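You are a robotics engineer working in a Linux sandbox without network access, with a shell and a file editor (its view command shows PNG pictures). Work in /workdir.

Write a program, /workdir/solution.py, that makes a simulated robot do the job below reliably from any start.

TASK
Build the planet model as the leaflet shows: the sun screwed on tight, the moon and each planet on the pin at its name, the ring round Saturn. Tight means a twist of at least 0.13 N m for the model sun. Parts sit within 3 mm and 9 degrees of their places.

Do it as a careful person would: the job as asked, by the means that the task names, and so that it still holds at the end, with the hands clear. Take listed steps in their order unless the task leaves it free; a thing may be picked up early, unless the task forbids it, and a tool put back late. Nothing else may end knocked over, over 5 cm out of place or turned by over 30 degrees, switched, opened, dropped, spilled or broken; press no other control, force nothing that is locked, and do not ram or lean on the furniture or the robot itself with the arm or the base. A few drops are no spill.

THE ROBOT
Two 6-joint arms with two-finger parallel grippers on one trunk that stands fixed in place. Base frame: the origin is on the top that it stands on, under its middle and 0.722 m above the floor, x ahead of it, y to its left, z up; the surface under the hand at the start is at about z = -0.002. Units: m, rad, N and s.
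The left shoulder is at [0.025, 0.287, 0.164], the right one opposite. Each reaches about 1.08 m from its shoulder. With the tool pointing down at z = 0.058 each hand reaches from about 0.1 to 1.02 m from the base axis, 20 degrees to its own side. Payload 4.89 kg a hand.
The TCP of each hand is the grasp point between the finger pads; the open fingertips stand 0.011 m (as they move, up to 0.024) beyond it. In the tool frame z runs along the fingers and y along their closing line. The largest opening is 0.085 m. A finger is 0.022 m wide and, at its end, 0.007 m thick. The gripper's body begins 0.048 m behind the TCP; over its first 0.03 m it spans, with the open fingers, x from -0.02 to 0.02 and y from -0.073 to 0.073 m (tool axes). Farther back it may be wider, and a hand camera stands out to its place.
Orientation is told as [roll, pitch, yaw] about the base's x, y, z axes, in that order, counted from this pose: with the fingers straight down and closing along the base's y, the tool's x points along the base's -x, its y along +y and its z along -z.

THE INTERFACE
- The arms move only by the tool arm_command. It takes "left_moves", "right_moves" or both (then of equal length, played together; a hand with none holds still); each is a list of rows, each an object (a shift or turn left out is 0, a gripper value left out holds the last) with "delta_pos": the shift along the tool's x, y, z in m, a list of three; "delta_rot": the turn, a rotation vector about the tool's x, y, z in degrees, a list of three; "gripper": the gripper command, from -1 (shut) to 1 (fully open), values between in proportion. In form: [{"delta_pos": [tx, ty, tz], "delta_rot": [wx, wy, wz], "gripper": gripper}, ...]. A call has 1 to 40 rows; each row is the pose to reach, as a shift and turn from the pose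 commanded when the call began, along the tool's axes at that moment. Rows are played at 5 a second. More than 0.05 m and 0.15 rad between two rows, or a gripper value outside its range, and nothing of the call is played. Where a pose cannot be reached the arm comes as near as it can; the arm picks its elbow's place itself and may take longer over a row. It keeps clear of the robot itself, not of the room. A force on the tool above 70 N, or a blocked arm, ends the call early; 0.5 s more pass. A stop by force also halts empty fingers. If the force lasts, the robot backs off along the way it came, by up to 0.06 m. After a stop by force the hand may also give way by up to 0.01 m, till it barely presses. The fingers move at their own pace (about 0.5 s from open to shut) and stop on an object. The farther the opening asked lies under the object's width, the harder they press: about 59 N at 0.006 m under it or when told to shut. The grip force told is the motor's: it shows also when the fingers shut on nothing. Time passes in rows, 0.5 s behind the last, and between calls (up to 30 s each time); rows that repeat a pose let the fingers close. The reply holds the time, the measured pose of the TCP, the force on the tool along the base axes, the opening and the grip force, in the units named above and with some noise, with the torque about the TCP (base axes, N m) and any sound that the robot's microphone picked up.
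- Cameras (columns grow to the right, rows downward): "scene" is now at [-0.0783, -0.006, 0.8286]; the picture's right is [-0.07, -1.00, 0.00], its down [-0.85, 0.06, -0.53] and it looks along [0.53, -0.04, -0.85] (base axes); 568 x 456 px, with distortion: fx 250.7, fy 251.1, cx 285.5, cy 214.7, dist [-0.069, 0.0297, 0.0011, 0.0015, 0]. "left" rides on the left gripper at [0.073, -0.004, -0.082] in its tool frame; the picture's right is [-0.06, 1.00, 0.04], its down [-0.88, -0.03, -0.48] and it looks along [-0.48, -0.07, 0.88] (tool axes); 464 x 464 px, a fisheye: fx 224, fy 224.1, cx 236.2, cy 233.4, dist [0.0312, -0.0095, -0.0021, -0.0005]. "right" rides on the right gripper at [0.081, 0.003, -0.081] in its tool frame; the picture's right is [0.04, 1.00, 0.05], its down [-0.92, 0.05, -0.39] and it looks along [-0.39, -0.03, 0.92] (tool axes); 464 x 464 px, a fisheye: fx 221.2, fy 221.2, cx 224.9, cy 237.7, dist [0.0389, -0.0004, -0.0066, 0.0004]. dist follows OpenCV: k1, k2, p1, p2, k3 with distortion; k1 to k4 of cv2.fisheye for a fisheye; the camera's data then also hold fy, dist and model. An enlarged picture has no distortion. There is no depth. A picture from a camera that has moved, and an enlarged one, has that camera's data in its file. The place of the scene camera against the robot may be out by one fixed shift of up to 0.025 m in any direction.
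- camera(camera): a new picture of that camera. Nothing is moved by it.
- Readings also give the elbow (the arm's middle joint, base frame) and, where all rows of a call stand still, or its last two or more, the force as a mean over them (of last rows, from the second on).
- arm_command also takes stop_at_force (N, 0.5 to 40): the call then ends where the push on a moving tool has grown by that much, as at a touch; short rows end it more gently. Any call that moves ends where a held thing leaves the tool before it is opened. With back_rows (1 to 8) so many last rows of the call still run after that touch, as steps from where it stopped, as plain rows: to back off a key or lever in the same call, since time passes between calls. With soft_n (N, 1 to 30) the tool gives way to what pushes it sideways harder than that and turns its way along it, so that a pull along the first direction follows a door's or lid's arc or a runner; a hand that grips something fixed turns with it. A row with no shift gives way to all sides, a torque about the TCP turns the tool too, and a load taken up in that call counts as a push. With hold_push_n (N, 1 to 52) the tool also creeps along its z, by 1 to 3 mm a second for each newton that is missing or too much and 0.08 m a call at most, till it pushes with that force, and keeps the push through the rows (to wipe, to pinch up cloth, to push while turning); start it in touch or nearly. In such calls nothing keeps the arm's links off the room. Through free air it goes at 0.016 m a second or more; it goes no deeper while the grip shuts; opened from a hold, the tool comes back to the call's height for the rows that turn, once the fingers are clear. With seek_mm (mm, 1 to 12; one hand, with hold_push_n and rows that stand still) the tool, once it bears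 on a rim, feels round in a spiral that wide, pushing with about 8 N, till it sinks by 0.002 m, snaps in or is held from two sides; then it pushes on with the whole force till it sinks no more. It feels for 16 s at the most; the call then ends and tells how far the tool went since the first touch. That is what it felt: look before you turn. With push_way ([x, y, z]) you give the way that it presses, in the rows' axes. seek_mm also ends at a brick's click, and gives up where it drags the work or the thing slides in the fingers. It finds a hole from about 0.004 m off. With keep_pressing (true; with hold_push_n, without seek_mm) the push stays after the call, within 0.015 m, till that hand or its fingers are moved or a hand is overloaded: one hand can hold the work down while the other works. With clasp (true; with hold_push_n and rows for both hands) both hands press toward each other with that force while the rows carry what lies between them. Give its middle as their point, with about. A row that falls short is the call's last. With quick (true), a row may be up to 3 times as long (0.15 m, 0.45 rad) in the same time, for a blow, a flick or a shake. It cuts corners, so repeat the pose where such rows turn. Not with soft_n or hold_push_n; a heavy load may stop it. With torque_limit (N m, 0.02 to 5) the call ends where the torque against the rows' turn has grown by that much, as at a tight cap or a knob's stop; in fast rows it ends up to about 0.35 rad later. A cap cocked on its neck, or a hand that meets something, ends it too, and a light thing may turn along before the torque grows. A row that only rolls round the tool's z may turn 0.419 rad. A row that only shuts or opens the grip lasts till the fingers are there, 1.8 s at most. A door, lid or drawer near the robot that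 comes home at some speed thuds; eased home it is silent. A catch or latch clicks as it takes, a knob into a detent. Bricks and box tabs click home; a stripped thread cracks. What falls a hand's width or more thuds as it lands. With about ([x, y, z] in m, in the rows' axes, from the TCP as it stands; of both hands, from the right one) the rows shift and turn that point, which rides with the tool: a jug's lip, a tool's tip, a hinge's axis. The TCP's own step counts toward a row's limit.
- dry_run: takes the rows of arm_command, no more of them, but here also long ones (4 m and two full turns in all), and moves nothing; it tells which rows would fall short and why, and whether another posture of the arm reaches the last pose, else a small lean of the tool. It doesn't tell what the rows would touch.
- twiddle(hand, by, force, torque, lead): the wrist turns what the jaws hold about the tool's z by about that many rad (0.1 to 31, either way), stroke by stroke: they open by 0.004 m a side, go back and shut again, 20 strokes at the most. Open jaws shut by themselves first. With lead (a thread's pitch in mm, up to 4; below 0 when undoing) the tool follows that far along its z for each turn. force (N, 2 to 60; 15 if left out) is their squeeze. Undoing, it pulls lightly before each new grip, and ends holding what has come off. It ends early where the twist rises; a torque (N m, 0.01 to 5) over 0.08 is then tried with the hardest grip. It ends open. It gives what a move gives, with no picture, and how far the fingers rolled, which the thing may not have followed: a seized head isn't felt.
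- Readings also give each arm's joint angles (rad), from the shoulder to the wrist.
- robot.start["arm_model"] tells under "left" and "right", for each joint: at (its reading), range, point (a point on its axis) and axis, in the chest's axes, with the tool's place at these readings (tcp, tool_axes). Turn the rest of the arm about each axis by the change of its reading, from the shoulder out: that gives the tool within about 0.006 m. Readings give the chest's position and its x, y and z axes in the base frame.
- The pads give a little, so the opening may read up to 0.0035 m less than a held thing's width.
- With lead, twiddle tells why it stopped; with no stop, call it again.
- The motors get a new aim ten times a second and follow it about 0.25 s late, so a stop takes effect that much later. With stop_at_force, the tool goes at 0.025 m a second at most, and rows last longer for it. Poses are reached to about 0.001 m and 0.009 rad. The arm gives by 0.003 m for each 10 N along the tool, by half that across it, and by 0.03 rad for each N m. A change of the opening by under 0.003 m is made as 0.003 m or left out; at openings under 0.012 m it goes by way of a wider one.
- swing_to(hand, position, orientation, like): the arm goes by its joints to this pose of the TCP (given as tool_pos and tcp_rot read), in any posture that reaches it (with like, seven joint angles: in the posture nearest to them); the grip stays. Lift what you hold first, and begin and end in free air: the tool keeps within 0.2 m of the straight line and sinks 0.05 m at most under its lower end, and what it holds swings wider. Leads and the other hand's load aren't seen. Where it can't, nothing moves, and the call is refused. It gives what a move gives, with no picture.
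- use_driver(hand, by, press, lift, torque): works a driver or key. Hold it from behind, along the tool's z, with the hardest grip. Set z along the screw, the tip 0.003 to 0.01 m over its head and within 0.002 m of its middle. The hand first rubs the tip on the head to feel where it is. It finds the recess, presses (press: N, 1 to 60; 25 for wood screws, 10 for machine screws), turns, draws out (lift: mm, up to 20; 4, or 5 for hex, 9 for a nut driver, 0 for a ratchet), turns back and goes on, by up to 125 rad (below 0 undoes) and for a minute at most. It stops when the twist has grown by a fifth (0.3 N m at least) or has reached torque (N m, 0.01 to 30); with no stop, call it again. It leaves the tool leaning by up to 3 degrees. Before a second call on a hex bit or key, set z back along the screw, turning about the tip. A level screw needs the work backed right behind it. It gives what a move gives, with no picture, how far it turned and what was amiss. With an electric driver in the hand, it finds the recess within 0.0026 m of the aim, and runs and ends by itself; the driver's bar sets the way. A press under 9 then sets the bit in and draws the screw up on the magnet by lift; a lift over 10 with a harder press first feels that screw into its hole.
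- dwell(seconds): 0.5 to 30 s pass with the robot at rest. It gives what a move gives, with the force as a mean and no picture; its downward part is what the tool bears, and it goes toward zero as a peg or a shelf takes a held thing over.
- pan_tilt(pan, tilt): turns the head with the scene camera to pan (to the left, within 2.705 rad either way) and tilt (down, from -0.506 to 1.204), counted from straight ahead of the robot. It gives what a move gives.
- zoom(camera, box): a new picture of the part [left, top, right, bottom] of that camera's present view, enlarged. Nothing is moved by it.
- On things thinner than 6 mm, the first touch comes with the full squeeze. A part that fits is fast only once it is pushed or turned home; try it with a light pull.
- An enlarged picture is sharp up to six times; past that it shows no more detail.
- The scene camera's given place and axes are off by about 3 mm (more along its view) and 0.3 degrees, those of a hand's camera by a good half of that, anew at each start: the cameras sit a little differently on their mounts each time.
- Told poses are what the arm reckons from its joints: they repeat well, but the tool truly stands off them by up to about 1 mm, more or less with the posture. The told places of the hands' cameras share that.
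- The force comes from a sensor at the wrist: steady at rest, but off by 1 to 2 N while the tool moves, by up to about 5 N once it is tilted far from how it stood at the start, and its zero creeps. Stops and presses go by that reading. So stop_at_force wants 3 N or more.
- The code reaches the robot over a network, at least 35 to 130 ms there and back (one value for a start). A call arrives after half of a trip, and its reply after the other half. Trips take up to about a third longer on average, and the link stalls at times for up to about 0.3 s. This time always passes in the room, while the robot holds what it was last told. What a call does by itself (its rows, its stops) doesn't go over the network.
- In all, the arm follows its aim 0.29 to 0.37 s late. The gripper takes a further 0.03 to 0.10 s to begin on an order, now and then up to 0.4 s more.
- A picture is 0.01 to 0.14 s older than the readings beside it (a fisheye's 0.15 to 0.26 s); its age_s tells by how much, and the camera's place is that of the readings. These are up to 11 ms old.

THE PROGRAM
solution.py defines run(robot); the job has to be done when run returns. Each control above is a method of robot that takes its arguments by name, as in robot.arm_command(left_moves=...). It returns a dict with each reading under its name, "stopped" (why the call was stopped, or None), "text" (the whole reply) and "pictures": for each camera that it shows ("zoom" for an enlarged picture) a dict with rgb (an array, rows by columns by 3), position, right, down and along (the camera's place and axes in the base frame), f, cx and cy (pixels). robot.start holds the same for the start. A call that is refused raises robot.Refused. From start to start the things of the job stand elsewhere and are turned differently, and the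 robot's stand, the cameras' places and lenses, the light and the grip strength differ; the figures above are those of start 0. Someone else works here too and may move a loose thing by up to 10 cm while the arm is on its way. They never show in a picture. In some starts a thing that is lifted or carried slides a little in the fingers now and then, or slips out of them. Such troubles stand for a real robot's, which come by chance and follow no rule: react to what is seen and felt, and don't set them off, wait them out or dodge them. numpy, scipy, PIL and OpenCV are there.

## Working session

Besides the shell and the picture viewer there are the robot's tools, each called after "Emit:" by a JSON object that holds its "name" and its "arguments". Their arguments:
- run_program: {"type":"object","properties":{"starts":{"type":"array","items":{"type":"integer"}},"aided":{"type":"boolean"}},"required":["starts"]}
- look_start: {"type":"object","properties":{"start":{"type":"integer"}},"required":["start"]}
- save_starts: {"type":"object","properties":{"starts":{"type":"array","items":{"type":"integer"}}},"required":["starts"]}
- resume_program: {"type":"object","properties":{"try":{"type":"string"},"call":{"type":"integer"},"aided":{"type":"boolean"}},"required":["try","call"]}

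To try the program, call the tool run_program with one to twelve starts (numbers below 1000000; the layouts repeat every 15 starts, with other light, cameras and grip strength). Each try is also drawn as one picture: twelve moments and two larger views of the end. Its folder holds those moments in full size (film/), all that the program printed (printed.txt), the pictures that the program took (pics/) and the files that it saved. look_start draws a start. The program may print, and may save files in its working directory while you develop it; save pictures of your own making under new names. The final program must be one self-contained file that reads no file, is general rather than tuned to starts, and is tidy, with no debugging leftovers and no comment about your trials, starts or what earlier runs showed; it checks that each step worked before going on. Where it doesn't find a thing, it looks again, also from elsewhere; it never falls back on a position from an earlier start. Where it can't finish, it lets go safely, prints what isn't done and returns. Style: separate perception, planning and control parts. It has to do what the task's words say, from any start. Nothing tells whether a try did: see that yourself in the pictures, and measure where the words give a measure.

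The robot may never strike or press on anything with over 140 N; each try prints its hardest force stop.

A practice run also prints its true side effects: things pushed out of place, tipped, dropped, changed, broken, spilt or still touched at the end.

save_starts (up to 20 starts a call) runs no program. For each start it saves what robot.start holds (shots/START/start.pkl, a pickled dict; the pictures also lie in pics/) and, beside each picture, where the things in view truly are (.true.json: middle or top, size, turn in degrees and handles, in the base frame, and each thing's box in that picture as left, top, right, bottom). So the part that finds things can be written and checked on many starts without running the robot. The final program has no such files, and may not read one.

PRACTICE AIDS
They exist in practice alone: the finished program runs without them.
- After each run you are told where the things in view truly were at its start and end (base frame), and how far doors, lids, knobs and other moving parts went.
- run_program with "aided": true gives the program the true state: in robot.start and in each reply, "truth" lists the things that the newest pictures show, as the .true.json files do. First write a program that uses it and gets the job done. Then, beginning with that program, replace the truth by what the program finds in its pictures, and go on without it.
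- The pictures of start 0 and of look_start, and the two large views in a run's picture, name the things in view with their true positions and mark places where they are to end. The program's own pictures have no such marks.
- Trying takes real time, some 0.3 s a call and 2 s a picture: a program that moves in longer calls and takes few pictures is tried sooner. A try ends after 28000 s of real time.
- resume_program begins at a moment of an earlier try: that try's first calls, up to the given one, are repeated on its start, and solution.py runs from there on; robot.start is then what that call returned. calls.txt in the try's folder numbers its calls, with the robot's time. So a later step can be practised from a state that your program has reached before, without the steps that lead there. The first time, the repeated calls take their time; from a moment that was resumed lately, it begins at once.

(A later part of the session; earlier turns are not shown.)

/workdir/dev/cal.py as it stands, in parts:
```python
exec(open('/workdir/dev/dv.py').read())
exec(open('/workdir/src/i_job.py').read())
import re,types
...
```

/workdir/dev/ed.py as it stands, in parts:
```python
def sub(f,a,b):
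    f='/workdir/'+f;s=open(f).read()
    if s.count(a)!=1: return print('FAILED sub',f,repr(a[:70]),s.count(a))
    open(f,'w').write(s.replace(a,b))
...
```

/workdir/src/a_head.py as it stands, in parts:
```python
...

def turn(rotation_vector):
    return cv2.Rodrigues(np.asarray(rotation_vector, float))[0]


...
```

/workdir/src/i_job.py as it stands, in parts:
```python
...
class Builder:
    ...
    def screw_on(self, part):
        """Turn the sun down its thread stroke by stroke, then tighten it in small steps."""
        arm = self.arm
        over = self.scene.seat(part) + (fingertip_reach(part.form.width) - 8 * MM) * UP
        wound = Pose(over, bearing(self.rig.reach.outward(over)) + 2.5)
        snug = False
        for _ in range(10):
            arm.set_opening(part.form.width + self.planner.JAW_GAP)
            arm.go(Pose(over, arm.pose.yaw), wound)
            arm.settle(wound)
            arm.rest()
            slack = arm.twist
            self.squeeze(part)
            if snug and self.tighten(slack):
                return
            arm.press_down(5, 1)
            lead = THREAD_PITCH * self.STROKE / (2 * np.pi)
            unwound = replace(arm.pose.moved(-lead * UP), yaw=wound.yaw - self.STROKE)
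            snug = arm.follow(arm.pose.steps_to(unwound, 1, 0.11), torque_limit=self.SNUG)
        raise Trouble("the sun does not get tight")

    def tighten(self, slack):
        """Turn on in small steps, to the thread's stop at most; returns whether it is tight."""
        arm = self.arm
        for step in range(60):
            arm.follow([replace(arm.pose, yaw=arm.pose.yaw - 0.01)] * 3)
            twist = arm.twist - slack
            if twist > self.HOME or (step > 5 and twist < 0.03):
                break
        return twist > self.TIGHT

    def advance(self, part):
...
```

```bash
cd /workdir && sed -n 60,230p src/a_head.py; cat src/c_hand.py
```

```text
def turn_between(start, end):
    """Rotation vector of the shortest turn from one unit vector to another."""
    across = np.cross(start, end)
    return unit(across) * np.arctan2(norm(across), start @ end)


def slant(axis):
    """The angle between unit vector(s) and the upright."""
    return np.arccos(np.clip(axis[..., 2], -1, 1))


def spheres(centres, radius):
    """Spheres as rows of x, y, z and radius."""
    return np.c_[centres, np.full(len(centres), radius)]


def gaps(some, others, along=(1, 1, 1)):
    """The table of gaps between some spheres and others, measured along the chosen axes."""
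    return norm((some[:, None, :3] - others[:, :3]) * along) - some[:, 3:] - others[:, 3]


def grid(centre, span, step):
    """Points of a level square grid that lie within span of the centre."""
    ticks = step * np.arange(-int(span / step), int(span / step) + 1)
    offsets = np.stack(np.meshgrid(ticks, ticks, [0.0]), -1).reshape(-1, 3)
    return centre + offsets[norm(offsets) <= span]


def directions(count):
    """Unit vectors spread evenly over the sphere."""
    heights = np.linspace(1, -1, count)[:, None]
    return np.sqrt(1 - heights ** 2) * heading(2.4 * np.arange(count)) + heights * UP


@dataclass(frozen=True)
class Pose:
    """A pose of the TCP: fingers down, turned by yaw, then tipped by the rotation vector lean."""
    pos: np.ndarray
    yaw: float
    lean: np.ndarray = field(default_factory=lambda: np.zeros(3))

    @classmethod
    def of(cls, pos, axes, yaw_near=0.0):
        lean = turn_between(-UP, axes[:, 2])
        yaw = bearing(-turn(-lean) @ axes[:, 0])
        return cls(np.asarray(pos, float), yaw_near + wrap(yaw - yaw_near), lean)

    @cached_property
    def axes(self):
        return turn(self.lean) @ turn(self.yaw * UP) @ FINGERS_DOWN

    def moved(self, shift):
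        return replace(self, pos=self.pos + shift)

    def to_room(self, points):
        return self.pos + points @ self.axes.T

    def to_tool(self, points):
        return (points - self.pos) @ self.axes

    def placing(self, tool_point, room_point):
        """The pose with these axes that puts a point of the tool at a point of the room."""
        return self.moved(room_point - self.to_room(tool_point))

    def steps_to(self, goal, stride, swing=0.13):
        """Poses on the straight way to the goal, at most stride and swing apart."""
        turning = abs(goal.yaw - self.yaw) + norm(goal.lean - self.lean)
        count = int(max(norm(goal.pos - self.pos) / stride, turning / swing)) + 1
        return [Pose(self.pos + share * (goal.pos - self.pos),
                     self.yaw + share * (goal.yaw - self.yaw),
                     self.lean + share * (goal.lean - self.lean))
                for share in np.arange(1, count + 1) / count]


@dataclass(frozen=True)
class Slab:
    """A level rectangle: the top of the board or of the model's base."""
    centre: np.ndarray
    yaw: float
    size: np.ndarray

    def to_room(self, points):
        return self.centre + np.asarray(points) @ turn(self.yaw * UP).T

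    def to_slab(self, points):
        return (points - self.centre) @ turn(self.yaw * UP)

    def under(self, point):
        """The spot of the slab's plane that lies under the point."""
        return point * LEVEL + self.centre * UP

    def beyond(self, points):
        """How far points lie outside the rectangle, seen from above; below zero inside it."""
        return (np.abs(self.to_slab(points)[..., :2]) - self.size / 2).max(-1)

    def hides(self, points, eye):
        depth = self.centre[2] - points[..., 2:]
        crossings = points + (eye - points) * depth / (eye[2] - points[..., 2:])
        return (depth[..., 0] > 3 * MM) & (self.beyond(crossings) < 0)


@dataclass(frozen=True)
class Contour:
    """Points on the edges of a thing, the edges' directions, and which of the points can be seen.

    Those marked as drawn lie on a thin bright line instead of a step. Leading array axes count
    places at which the thing is tried.
    """
    points: np.ndarray
    tangents: np.ndarray
    shown: np.ndarray
    drawn: np.ndarray

    @classmethod
    def of(cls, points, tangents):
        everywhere = np.ones(points.shape[:-1], bool)
        return cls(points, np.broadcast_to(tangents, points.shape), everywhere, ~everywhere)

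    @classmethod
    def circle(cls, centre, radius, axis, count):
        first = unit(np.cross(axis, (0.8, 0.6, -0.1)))[..., None, :]
        second = np.cross(axis[..., None, :], first)
        angles = np.linspace(0, 2 * np.pi, count, endpoint=False)[:, None]
        spokes = np.cos(angles) * first + np.sin(angles) * second
        return cls.of(centre[..., None, :] + np.asarray(radius)[..., None, None] * spokes,
                      np.cos(angles) * second - np.sin(angles) * first)

    @classmethod
    def rim(cls, centre, radius, normal, eye, count):
        """What shows of the rim of a cylinder's end, whose face looks along the normal."""
        rim = cls.circle(centre, radius, normal, count)
        near = ((rim.points - centre[..., None, :]) * (eye - rim.points)).sum(-1) > 0
        return rim.only(near | ((eye - rim.points) @ normal > 0))

    @classmethod
    def segment(cls, start, end, count):
        return cls.of(np.linspace(start, end, count, axis=-2), unit(end - start)[..., None, :])

    @classmethod
    def sphere(cls, centre, radius, eye, count):
        sine = radius / norm(eye - centre)
        return cls.circle(centre + (eye - centre) * np.asarray(sine ** 2)[..., None],
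                          radius * np.sqrt(1 - sine ** 2), unit(eye - centre), count)

    @classmethod
    def flanks(cls, start, end, radius, eye, count):
        """The two sides of a cylinder, unless it is seen end on."""
        across = np.cross(unit(end - start), eye - start)
        side = radius * unit(across)
        flanks = (cls.segment(start + side, end + side, count // 2)
                  + cls.segment(start - side, end - side, count // 2))
        return flanks.only(np.asarray(norm(across) > 3 * radius)[..., None])

    def only(self, shown):
        return replace(self, shown=self.shown & shown)

    def behind(self, centre, radius, eye):
        """Which of the points a sphere hides from the eye."""
        sight = unit(eye - self.points)
        offset = centre[..., None, :] - self.points
        return ((offset * sight).sum(-1) > 0) & (norm(np.cross(offset, sight)) < radius)

    def __add__(self, other):
        return Contour(np.concatenate([self.points, other.points], -2),
                       np.concatenate([self.tangents, other.tangents], -2),
                       np.concatenate([self.shown, other.shown], -1),
                       np.concatenate([self.drawn, other.drawn], -1))


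# ======================================================================================
# The hand
# ======================================================================================

FULL_OPENING = 85 * MM
PAD_WIDTH = 22 * MM


def fingertip_reach(opening):
    """How far the fingertips stand beyond the TCP; they swing out as the jaws close."""
    link, spread = 57.5 * MM, 37 * MM - (FULL_OPENING - opening) / 2
    return np.sqrt(link ** 2 - spread ** 2) - 33 * MM


class HandShape:
    """The gripper and its camera at one opening, as convex prisms along the tool's x."""

    def __init__(self, opening, lens):
        self.opening = opening
        pad, tip = opening / 2 / MM, fingertip_reach(opening) / MM
        knuckle_y = np.interp(pad, [0, 10, 25, 42.5], [60, 64, 68, 70])
        knuckle_z = np.interp(pad, [0, 10, 25, 42.5], [-64, -69, -77, -88])
        finger = [(pad, tip), (pad + 7.5, tip), (pad + 14, tip - 5), (pad + 14, tip - 38),
                  (pad, tip - 38)]
        inner_link = [(pad, tip - 42), (pad + 7, tip - 37), (pad + 14, tip - 42), (20, -82),
                      (6, -80)]
        outer_link = [(pad + 7, tip - 35), (pad + 16, tip - 36), (pad + 32, tip - 47),
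                      (knuckle_y, knuckle_z + 3), (knuckle_y, knuckle_z - 7), (30, -90)]
        prisms = [(-width, width, np.array(outline) * (side, 1)) for side in (-1, 1)
                  for width, outline in ((11, finger), (19.5, inner_link), (14.5, outer_link))]
        x, y, z = lens / MM
        boxes = [(-20, 20, -22, 22, -90, -50),
                 (-20, 20, -43, 43, -250, -74),
                 (-31, 31, -31, 31, -250, -86),
                 (-39, 39, -22, 22, -250, -86),
                 (-55, 55, -55, 55, -300, -190),
                 (-55, -30, -19, 19, -122, -80),
                 (x - 17, x + 24, y - 18, y + 18, z - 36, z + 4),
                 (30, x, y - 9, y + 9, z - 45, z - 5)]
        prisms += [(x0, x1, np.array([(y0, z0), (y1, z0), (y1, z1), (y0, z1)]))
                   for x0, x1, y0, y1, z0, z1 in boxes]
        self.prisms = [(x0 * MM, x1 * MM, cv2.convexHull(np.float32(outline))[:, 0] * MM)
                       for x0, x1, outline in prisms]
        self.blocks = [np.array([(x, *corner) for x in (x0, x1) for corner in outline])
                       for x0, x1, outline in self.prisms]
        self.in_sight = [np.maximum(corners, (-1, -1, -0.1)) for corners in self.blocks[:8]]


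class HandSweep:
    """The space that the hand takes up while its jaws open from a width by a gap."""
    CELL = 2 * MM
    LOW, HIGH = np.array([-84, -100, -200]) * MM, np.array([134, 100, 54]) * MM

    def __init__(self, width, gap, lens):
        shapes = [HandShape(opening, lens) for opening in (width, width + gap)]
        self.prisms = shapes[0].prisms + shapes[1].prisms
        self.corners = np.unique(np.vstack(shapes[0].blocks + shapes[1].blocks), axis=0)

    @cached_property
    def _distances(self):
        x, y, z = (np.float32(np.arange(low, high + MM, self.CELL))
                   for low, high in zip(self.LOW, self.HIGH))
        section = np.stack(np.meshgrid(y, z, indexing="ij"), -1)
        nearest = np.float32(np.inf)
        for x0, x1, outline in self.prisms:
            sides = np.roll(outline, -1, 0) - outline
            offsets = section[..., None, :] - outline
            share = np.clip((offsets * sides).sum(-1) / (sides * sides).sum(-1), 0, 1)
            outside = (sides[:, 0] * offsets[..., 1] < sides[:, 1] * offsets[..., 0]).any(-1)
            across = outside * norm(offsets - share[..., None] * sides).min(-1)
            along = x - np.clip(x, x0, x1)
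            nearest = np.minimum(nearest, across ** 2 + along[:, None, None] ** 2)
        return np.sqrt(nearest)

    def distance(self, points):
        """How far points, given in the tool's frame, are from the hand."""
        within = np.clip(points, self.LOW, self.HIGH)
        cells = (within - self.LOW) / self.CELL
        return np.hypot(map_coordinates(self._distances, cells.T, order=1, mode="nearest"),
                        norm(points - within))
```

```bash
cd /workdir && cat src/d_view.py src/e_base.py; cat dev/chk.py
```

```text
# ======================================================================================
# Perception: pictures, and fitting shapes to their edges
# ======================================================================================

@dataclass(frozen=True)
class Lens:
    """A pinhole camera; its axes are the picture's right, its down and the way it looks."""
    pos: np.ndarray
    axes: np.ndarray
    focus: float
    middle: np.ndarray

    @classmethod
    def of(cls, picture):
        axes = np.array([picture["right"], picture["down"], picture["along"]]).T
        return cls(np.array(picture["position"]), Rotation.from_matrix(axes).as_matrix(),
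                   picture["f"], np.array([picture["cx"], picture["cy"]]))

    def remounted(self, error):
        """The camera after a small shift and turn in its own axes."""
        return replace(self, pos=self.pos + self.axes @ error[:3], axes=self.axes @ turn(error[3:]))

    def project(self, points):
        local = (points - self.pos) @ self.axes
        return self.middle + self.focus * local[..., :2] / np.maximum(local[..., 2:], MM)

    def grain(self, points):
        """The length that one pixel spans at these points."""
        return np.maximum((points - self.pos) @ self.axes[:, 2], MM) / self.focus

    def trace(self, contour):
        """The contour's pixels and its normals in the picture."""
        pixels = self.project(contour.points)
        along = unit(self.project(contour.points + 0.1 * MM * contour.tangents) - pixels)
        return pixels, along[..., ::-1] * (1, -1)


TONE_MIX = np.float32([[0.2, 0.2, 0.2], [1, -1, 0], [0, -1, 1]]).T
DARK_LEVEL = 8


def tones(rgb):
    """Colours as brightness and two hues, on a log scale, so that shade changes only the first."""
    return np.log(np.float32(rgb) + DARK_LEVEL) @ TONE_MIX


def lookup(image, pixels):
    """The image's values at the nearest pixels."""
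    columns = np.clip(pixels[..., 0] + 0.5, 0, image.shape[1] - 1).astype(int)
    rows = np.clip(pixels[..., 1] + 0.5, 0, image.shape[0] - 1).astype(int)
    return image[rows, columns]


def resample(image, pixels):
    return cv2.remap(image, np.float32(pixels), None, cv2.INTER_LINEAR)


class View:
    """A picture of the hand's camera, and what the hand hides in it."""

    def __init__(self, rgb, lens, pose, hand):
        self.lens, self.pose, self.hand, self.base = lens, pose, hand, None
        self.colours = cv2.GaussianBlur(np.float32(rgb), (0, 0), 0.8)
        self.tones = tones(self.colours)
        self._edge_fields = {}
        self.by_hand = np.zeros(rgb.shape[:2], np.uint8)
        margin = int(4 * MM / lens.grain(pose.pos)) + 1
        for corners in hand.in_sight:
            hull = cv2.convexHull(np.int32(lens.project(pose.to_room(corners))))
            cv2.fillConvexPoly(self.by_hand, hull, 1)
            cv2.polylines(self.by_hand, [hull], True, 1, margin)
        self.free_range = np.full(rgb.shape[:2], np.inf, np.float32)

    def behind(self, hiding, base):
        """The same view, in which some spheres and the base hide things as well."""
        view, lens = copy(self), self.lens
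        view.free_range, view.base = self.free_range.copy(), base
        for sphere in sorted(hiding, key=lambda sphere: -norm(sphere[:3] - lens.pos)):
            if (sphere[:3] - lens.pos) @ lens.axes[:, 2] > 2 * sphere[3]:
                outline = Contour.sphere(sphere[:3], sphere[3] + MM, lens.pos, 20).points
                cv2.fillConvexPoly(view.free_range, np.int32(lens.project(outline)),
                                   norm(sphere[:3] - lens.pos))
        return view

    def shows(self, points, pixels):
        local = self.pose.to_tool(points)
        between_pads = (norm(local) < 45 * MM) & (abs(local[..., 1]) < self.hand.opening / 2 - MM)
        inside = (pixels > 4).all(-1) & (pixels < np.array(self.by_hand.shape[::-1]) - 5).all(-1)
        if self.base:
            inside &= ~self.base.hides(points, self.lens.pos)
        return (inside & (between_pads | (lookup(self.by_hand, pixels) == 0))
                & (norm(points - self.lens.pos) < lookup(self.free_range, pixels)))

    def edge_field(self, blur):
        """For each pixel, the doubled direction of the edge there, up to 1 long if it is clear."""
        blur = max(1, round(blur))
        if blur not in self._edge_fields:
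            dy, dx = np.gradient(cv2.GaussianBlur(self.tones, (0, 0), blur), axis=(0, 1))
            doubled = np.stack([(dx * dx - dy * dy).sum(-1), (2 * dx * dy).sum(-1)], -1)
            power = (dx * dx + dy * dy).sum(-1, keepdims=True)
            self._edge_fields[blur] = doubled / (power + (0.035 / blur) ** 2)
        return self._edge_fields[blur]

    def snap(self, contour, pixels, normals, reach):
        """How far along each normal the clearest edge within reach lies; nan if there is none."""
        grain = self.lens.grain(contour.points)
        limit = np.maximum(reach / grain, 2.0)
        span = np.median(limit) * 1.3 + 6
        steps = np.arange(-span, span, 0.5)
        colours = resample(self.colours, pixels[:, None] + steps[:, None] * normals[:, None])
        profiles = colours / (colours.mean(1, keepdims=True) + DARK_LEVEL) @ TONE_MIX
        strength = norm(gaussian_filter1d(profiles, 1.5, axis=1, order=1))
        if contour.drawn.any():
            stroke = max(1.5, 0.8 * MM / np.median(grain))
            slope = gaussian_filter1d(profiles[contour.drawn, :, 0], stroke, axis=1, order=1)
            strength[contour.drawn] = -3 * stroke * np.gradient(slope, axis=1)
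        before, peak, after = strength[:, :-2], strength[:, 1:-1], strength[:, 2:]
        away = np.abs(steps[1:-1]) / limit[:, None]
        merit = peak * (1 - 0.6 * away) * ((peak > before) & (peak >= after) & (away <= 1))
        best = np.arange(len(pixels)), merit.argmax(1)
        before, peak, after = before[best], peak[best], after[best]
        shift = steps[1:-1][best[1]] + 0.25 * (after - before) / (2 * peak - before - after + 1e-9)
        return np.where(merit[best] > 0.008, shift, np.nan)


@dataclass(frozen=True)
class Fit:
    values: np.ndarray
    support: float      # share of the contour in sight that lies on edges
    count: int          # number of contour points in sight


def fit_edges(views, model, guess, spread, reaches):
    """Adjust a model's values till its contours lie on the edges in the views.

    model(values, view) gives a lens and a contour; spread tells how far each value may stray from
    the guess; reaches are the ever smaller distances within which edges are sought.
    """
    def pixels_at(values, view, shown):
        lens, contour = model(values, view)
        return lens.project(contour.points[shown])

    guess, spread = np.asarray(guess, float), np.asarray(spread, float)
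    strayed = np.zeros(len(guess))
    for reach in reaches:
        values, shifts, slopes, grains = guess + spread * strayed, [], [], []
        for view in views:
            lens, contour = model(values, view)
            shown = contour.shown & view.shows(contour.points, lens.project(contour.points))
            if shown.sum() < 5:
                continue
            contour = Contour(*(array[shown] for array in astuple(contour)))
            pixels, normals = lens.trace(contour)
            grain = lens.grain(contour.points)
            grains.append(grain)
            shifts.append(grain * view.snap(contour, pixels, normals, reach))
            moves = [pixels_at(values + nudge, view, shown) - pixels
                     for nudge in np.diag(spread / 100)]
            slopes.append(100 * (grain * (moves * normals).sum(-1)).T)
        if not shifts:
            return Fit(values, 0.0, 0)
        shifts, slopes = np.nan_to_num(np.concatenate(shifts), nan=1.0), np.concatenate(slopes)
        step, noise = np.zeros(len(guess)), max(reach / 4, 0.2 * MM)
        for softness in (4, 2, 1, 1, 1):
            misses = (shifts - slopes @ step) / (softness * noise)
            weighted = slopes.T / (1 + misses ** 2) ** 1.5 / (2 * noise) ** 2
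            step = np.linalg.solve(weighted @ slopes + np.eye(len(guess)),
                                   weighted @ shifts - strayed)
        strayed = strayed + step
    hits = np.abs(shifts - slopes @ step) < 0.3 * MM + 0.8 * np.concatenate(grains)
    return Fit(guess + spread * strayed, hits.mean(), len(hits))


# ======================================================================================
# Perception: the board and the model's base
# ======================================================================================

PLAN_STEP = 4 * MM


def plan_points(centre, span):
    """The points of a map of the level square round the centre."""
    ticks = np.arange(-span, span + PLAN_STEP / 2, PLAN_STEP)
    return centre + np.stack(np.meshgrid(ticks, ticks, [0.0]), -1)[:, :, 0]


def plan_tones(views, points):
    """By how much the tones at the points of a map differ from the board's; nan where not seen.

    The board's tones in this light are the most common ones near its own.
    """
    plan = np.full(points.shape, np.nan, np.float32)
    for view in views:
        pixels = view.lens.project(points)
        shown = view.shows(points, pixels)
        plan[shown] = resample(view.tones, pixels)[shown]
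    green, middle = tones(BOARD_COLOUR), plan[norm(points - points.mean((0, 1))) < 0.35]
    for leeway in (0.22, 0.18, 0.14, 0.1, 0.1):
        alike = (norm((middle - green)[:, 1:]) < leeway) & (middle[:, 0] < green[0] + leeway)
        green = np.median(np.vstack([green, middle[alike]]), 0)
    return plan - green


def greenness(plan):
    """From 1 for the board's green to -1 for what is unlike it; 0 for what is not seen."""
    return np.nan_to_num(1 - 2 * np.tanh(norm(plan * (0.5, 1, 0.7)) / 0.22))


def blueness(plan):
    return np.nan_to_num(np.tanh((plan[..., 2] - 0.2) / 0.1))


def best_rectangle(inner, outer, centre, size):
    """The rectangle that scores best on the inner map, with a rim that does on the outer map."""
    def total(image, box):
        return cv2.boxFilter(image, -1, tuple(box), normalize=False, borderType=cv2.BORDER_CONSTANT)

    box = np.round(size / PLAN_STEP / 2).astype(int) * 2 + 1
    framed = box + 12
    middle, found = (len(inner) - 1) / 2, []
    for degrees in range(0, 180, 2):
        swivel = cv2.getRotationMatrix2D((middle, middle), degrees, 1)
        within, around = (cv2.warpAffine(image, swivel, image.shape) for image in (inner, outer))
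        score = (total(within, box) / box.prod()
                 + (total(around, framed) - total(around, box)) / (framed.prod() - box.prod()))
        _, merit, _, (column, row) = cv2.minMaxLoc(score)
        slab = Slab(centre, np.radians(degrees), size)
        shift = PLAN_STEP * np.array([column - middle, row - middle, 0])
        found.append((merit, replace(slab, centre=slab.to_room(shift))))
    return max(found, key=lambda entry: entry[0])[1]


def spot_base(views, near):
    """The base, roughly and either way round: a bluish rectangle on green."""
    centre = near * LEVEL + BASE_HEIGHT * UP
    plan = plan_tones(views, plan_points(centre, 0.5))
    slab = best_rectangle(blueness(plan), greenness(plan), centre, 0.97 * BASE_SIZE)
    return Base(slab.centre, slab.yaw, slab.size)


def find_board(views, base):
    centre = base.centre - base.scale * BASE_HEIGHT * UP
    points = plan_points(centre, 0.56)
    green = np.where(base.beyond(points) < 10 * MM, 1, greenness(plan_tones(views, points)))
    return best_rectangle(green, -green, centre, base.scale * BOARD_SIZE)


def base_from(values):
    return Base(values[:3], values[3], values[4] * BASE_SIZE)


def recognise_base(views, rough):
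    """The base as its edges and orbits show it, or None if they are not there."""
    def model(values, view):
        return view.lens, base_from(values).contour(view.lens.pos)

    def edges_alone(values, view):
        contour = base_from(values).contour(view.lens.pos, SITES)
        return view.lens, contour.only(~contour.drawn)

    spread = [0.02, 0.02, 0.01, 0.1, 0.05]
    outline = fit_edges(views, edges_alone, [*rough.centre, rough.yaw, rough.scale], spread,
                        np.array([16, 10, 5]) * MM).values
    fits = [fit_edges(views, model, outline + [0, 0, 0, flip, 0], spread,
                      np.array([6, 4, 2]) * MM) for flip in (0, np.pi)]
    best = max(fits, key=lambda fit: fit.support)
    return base_from(best.values) if best.support > 0.42 else None


def calibrate(views, base):
    """The base, and the error of the camera's mount, from views of the base from all round."""
    def model(values, view):
        return view.lens.remounted(values[5:]), base_from(values).contour(view.lens.pos)

    fit = fit_edges(views, model, [*base.centre, base.yaw, base.scale, *np.zeros(6)],
                    [0.01, 0.01, 0.01, 0.05, 0.05, *[0.6 * MM] * 3, *[0.002] * 3],
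                    np.array([7, 5, 3, 2, 1, 1]) * MM)
    if fit.support < 0.6:
        raise Trouble("the views of the base do not agree")
    return base_from(fit.values), fit.values[5:]


def track_base(views, base):
    """The base after a small shift, or None if it is not there."""
    def model(values, view):
        return view.lens, base_from(values).contour(view.lens.pos)

    fit = fit_edges(views, model, [*base.centre, base.yaw, base.scale],
                    [3 * MM, 3 * MM, 0, 0.01, 0], np.array([6, 4, 2, 1, 0.6]) * MM)
    return base_from(fit.values) if fit.support > 0.48 else None


exec(open('/workdir/dev/dv.py').read())
import re
for r in sorted(sum([glob.glob(f'/workdir/runs/{a}*') for a in sys.argv[1:]],[])):
    r=r.split('/')[-1]; log=open(f'runs/{r}/log.txt').read(); d,V=loadrun(r)
    if not d['base']: continue
    m=re.findall(r'> tighten (\S+)\n(.*?)< tighten',log,re.S)
    tw=[[round(100*(float(x)-float(s))) for x in re.findall(r' T (\S+)',b)] for s,b in m]
    mer=[(float(x[2]),x[0],x[1]) for x in re.findall(r'find_(near|racked|held) \(?[v\d,]+\)? (.*?) (?:\.\.|0\.|->).*Seen.*,([\d.]+)\)',log)]
    T={}
    for raw in d['raw'][-3:]:
        for t in raw[5] or []: T[t['name']]=t
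    print(r,[(len(t),t[0],t[-4:]) for t in tw],sorted(mer)[:2],'None:',re.findall(r'find_(\w+) \(?[v\d,]+\)? (.*?) (?:\.\. |0\.\S* \S* )?-> None',log)[:3],'tilt',max(t['tilt'] for t in T.values()) if T else '')
```

```bash
cd /workdir && cat src/[a-z]_*.py > solution.py && python3 -m py_compile solution.py && awk 'length>100{print FILENAME": "FNR}' solution.py; python3 -m pyflakes solution.py 2>&1 | head; python3 - <<'E'
import ast,re
s=open('/workdir/solution.py').read(); t=ast.parse(s)
names=set()
for n in ast.walk(t):
    if isinstance(n,(ast.FunctionDef,ast.ClassDef)): names.add(n.name)
    if isinstance(n,ast.Name) and isinstance(n.ctx,ast.Store): names.add(n.id)
    if isinstance(n,ast.Attribute) and isinstance(n.ctx,ast.Store): names.add(n.attr)
    if isinstance(n,ast.alias): names.add(n.asname or n.name)
print([n for n in names if len(re.findall(r'\b'+n+r'\b',s))<2])
E
grep -nE "open\(|pickle|print|start [0-9]|trial" solution.py; cat runs/048_start90/printed.txt | cut -c1-200; sed -n 60,70p runs/048_start90/calls.txt | cut -c1-200; ls runs/048_start90 runs/048_start90/film
```

```text
python3.13: No module named pyflakes
['__add__']
998:def find_part(views, part, trials, step, play, least=CONVINCING):
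1001:    trials are pairs of centres, a step apart, and an axis.
1003:    guesses = [guess for centres, axis in trials
1024:    trials = ((form.resting(spots, axis), axis) for axis in form.resting_axes())
1025:    return find_part(views, replace(part, form=form), trials, 3 * MM,
1054:    trials = [(part.middle - form.waist * axis + offsets, axis) for axis in axes]
1055:    seen = find_part(views, replace(part, form=form), trials, 3 * MM,
1969:                print(f"Trouble: {trouble}.")
1996:        print(f"Stopped: {trouble}.")
1999:    print(f"Not mounted: {', '.join(missing)}." if missing else "The planet model is built.")
FAULT lean the rod of Saturn
FAULT lean Jupiter
FAULT lean Saturn
Trouble: Saturn does not sit in its place.
FAULT lean Neptune
FAULT lean the ring
The planet model is built.
60 142.6 s arm_command
61 145.5 s arm_command
62 146.7 s arm_command
63 155.4 s arm_command
64 157.2 s arm_command
65 158.2 s arm_command
66 159.3 s dwell
67 160.5 s arm_command
68 162.3 s arm_command
69 164.1 s arm_command
70 173.4 s arm_command
runs/048_start90:
calls.txt
data.pkl
film
film.png
log.txt
pics
printed.txt
solution.py

runs/048_start90/film:
00_0s.png
01_38s.png
02_68s.png
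03_138s.png
04_198s.png
05_249s.png
06_345s.png
07_430s.png
08_590s.png
09_819s.png
10_909s.png
11_1047s.png
```

```bash
cd /workdir && cat > /tmp/e.py <<'E'
exec(open('/workdir/dev/ed.py').read())
sub('src/a_head.py','''def turn(rotation_vector):
    return cv2.Rodrigues(np.asarray(rotation_vector, float))[0]''','''def turn(vector):
    """The matrix of the turn that a rotation vector stands for."""
    return cv2.Rodrigues(np.asarray(vector, float))[0]''')
s=open('/workdir/src/f_parts.py').read().replace('trials','placings'); open('/workdir/src/f_parts.py','w').write(s)
sub('src/i_job.py','''            if snug and self.tighten(slack):
                return
''','''            twist = self.tighten(slack) if snug else 0.0
            if twist > self.TIGHT:
                print(f"The sun is screwed on with {twist:.2f} N m.")
                return
''')
sub('src/i_job.py','''at most; returns whether it is tight."""''','''at most; returns the twist reached."""''')
sub('src/i_job.py','''        return twist > self.TIGHT
''','''        return twist
''')
E
python3 /tmp/e.py; cat src/[a-z]_*.py > solution.py && python3 -m py_compile solution.py && awk 'length>100{print FILENAME": "FNR}' solution.py; grep -n -A32 "def screw_on" solution.py; md5sum solution.py
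```

```text
1889:    def screw_on(self, part):
1890-        """Turn the sun down its thread stroke by stroke, then tighten it in small steps."""
1891-        arm = self.arm
1892-        over = self.scene.seat(part) + (fingertip_reach(part.form.width) - 8 * MM) * UP
1893-        wound = Pose(over, bearing(self.rig.reach.outward(over)) + 2.5)
1894-        snug = False
1895-        for _ in range(10):
1896-            arm.set_opening(part.form.width + self.planner.JAW_GAP)
1897-            arm.go(Pose(over, arm.pose.yaw), wound)
1898-            arm.settle(wound)
1899-            arm.rest()
1900-            slack = arm.twist
1901-            self.squeeze(part)
1902-            twist = self.tighten(slack) if snug else 0.0
1903-            if twist > self.TIGHT:
1904-                print(f"The sun is screwed on with {twist:.2f} N m.")
1905-                return
1906-            arm.press_down(5, 1)
1907-            lead = THREAD_PITCH * self.STROKE / (2 * np.pi)
1908-            unwound = replace(arm.pose.moved(-lead * UP), yaw=wound.yaw - self.STROKE)
1909-            snug = arm.follow(arm.pose.steps_to(unwound, 1, 0.11), torque_limit=self.SNUG)
1910-        raise Trouble("the sun does not get tight")
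1911-
1912-    def tighten(self, slack):
1913-        """Turn on in small steps, to the thread's stop at most; returns the twist reached."""
1914-        arm = self.arm
1915-        for step in range(60):
1916-            arm.follow([replace(arm.pose, yaw=arm.pose.yaw - 0.01)] * 3)
1917-            twist = arm.twist - slack
1918-            if twist > self.HOME or (step > 5 and twist < 0.03):
1919-                break
1920-        return twist
1921-
a3241f67f01494a978a036a145af9918  solution.py
```

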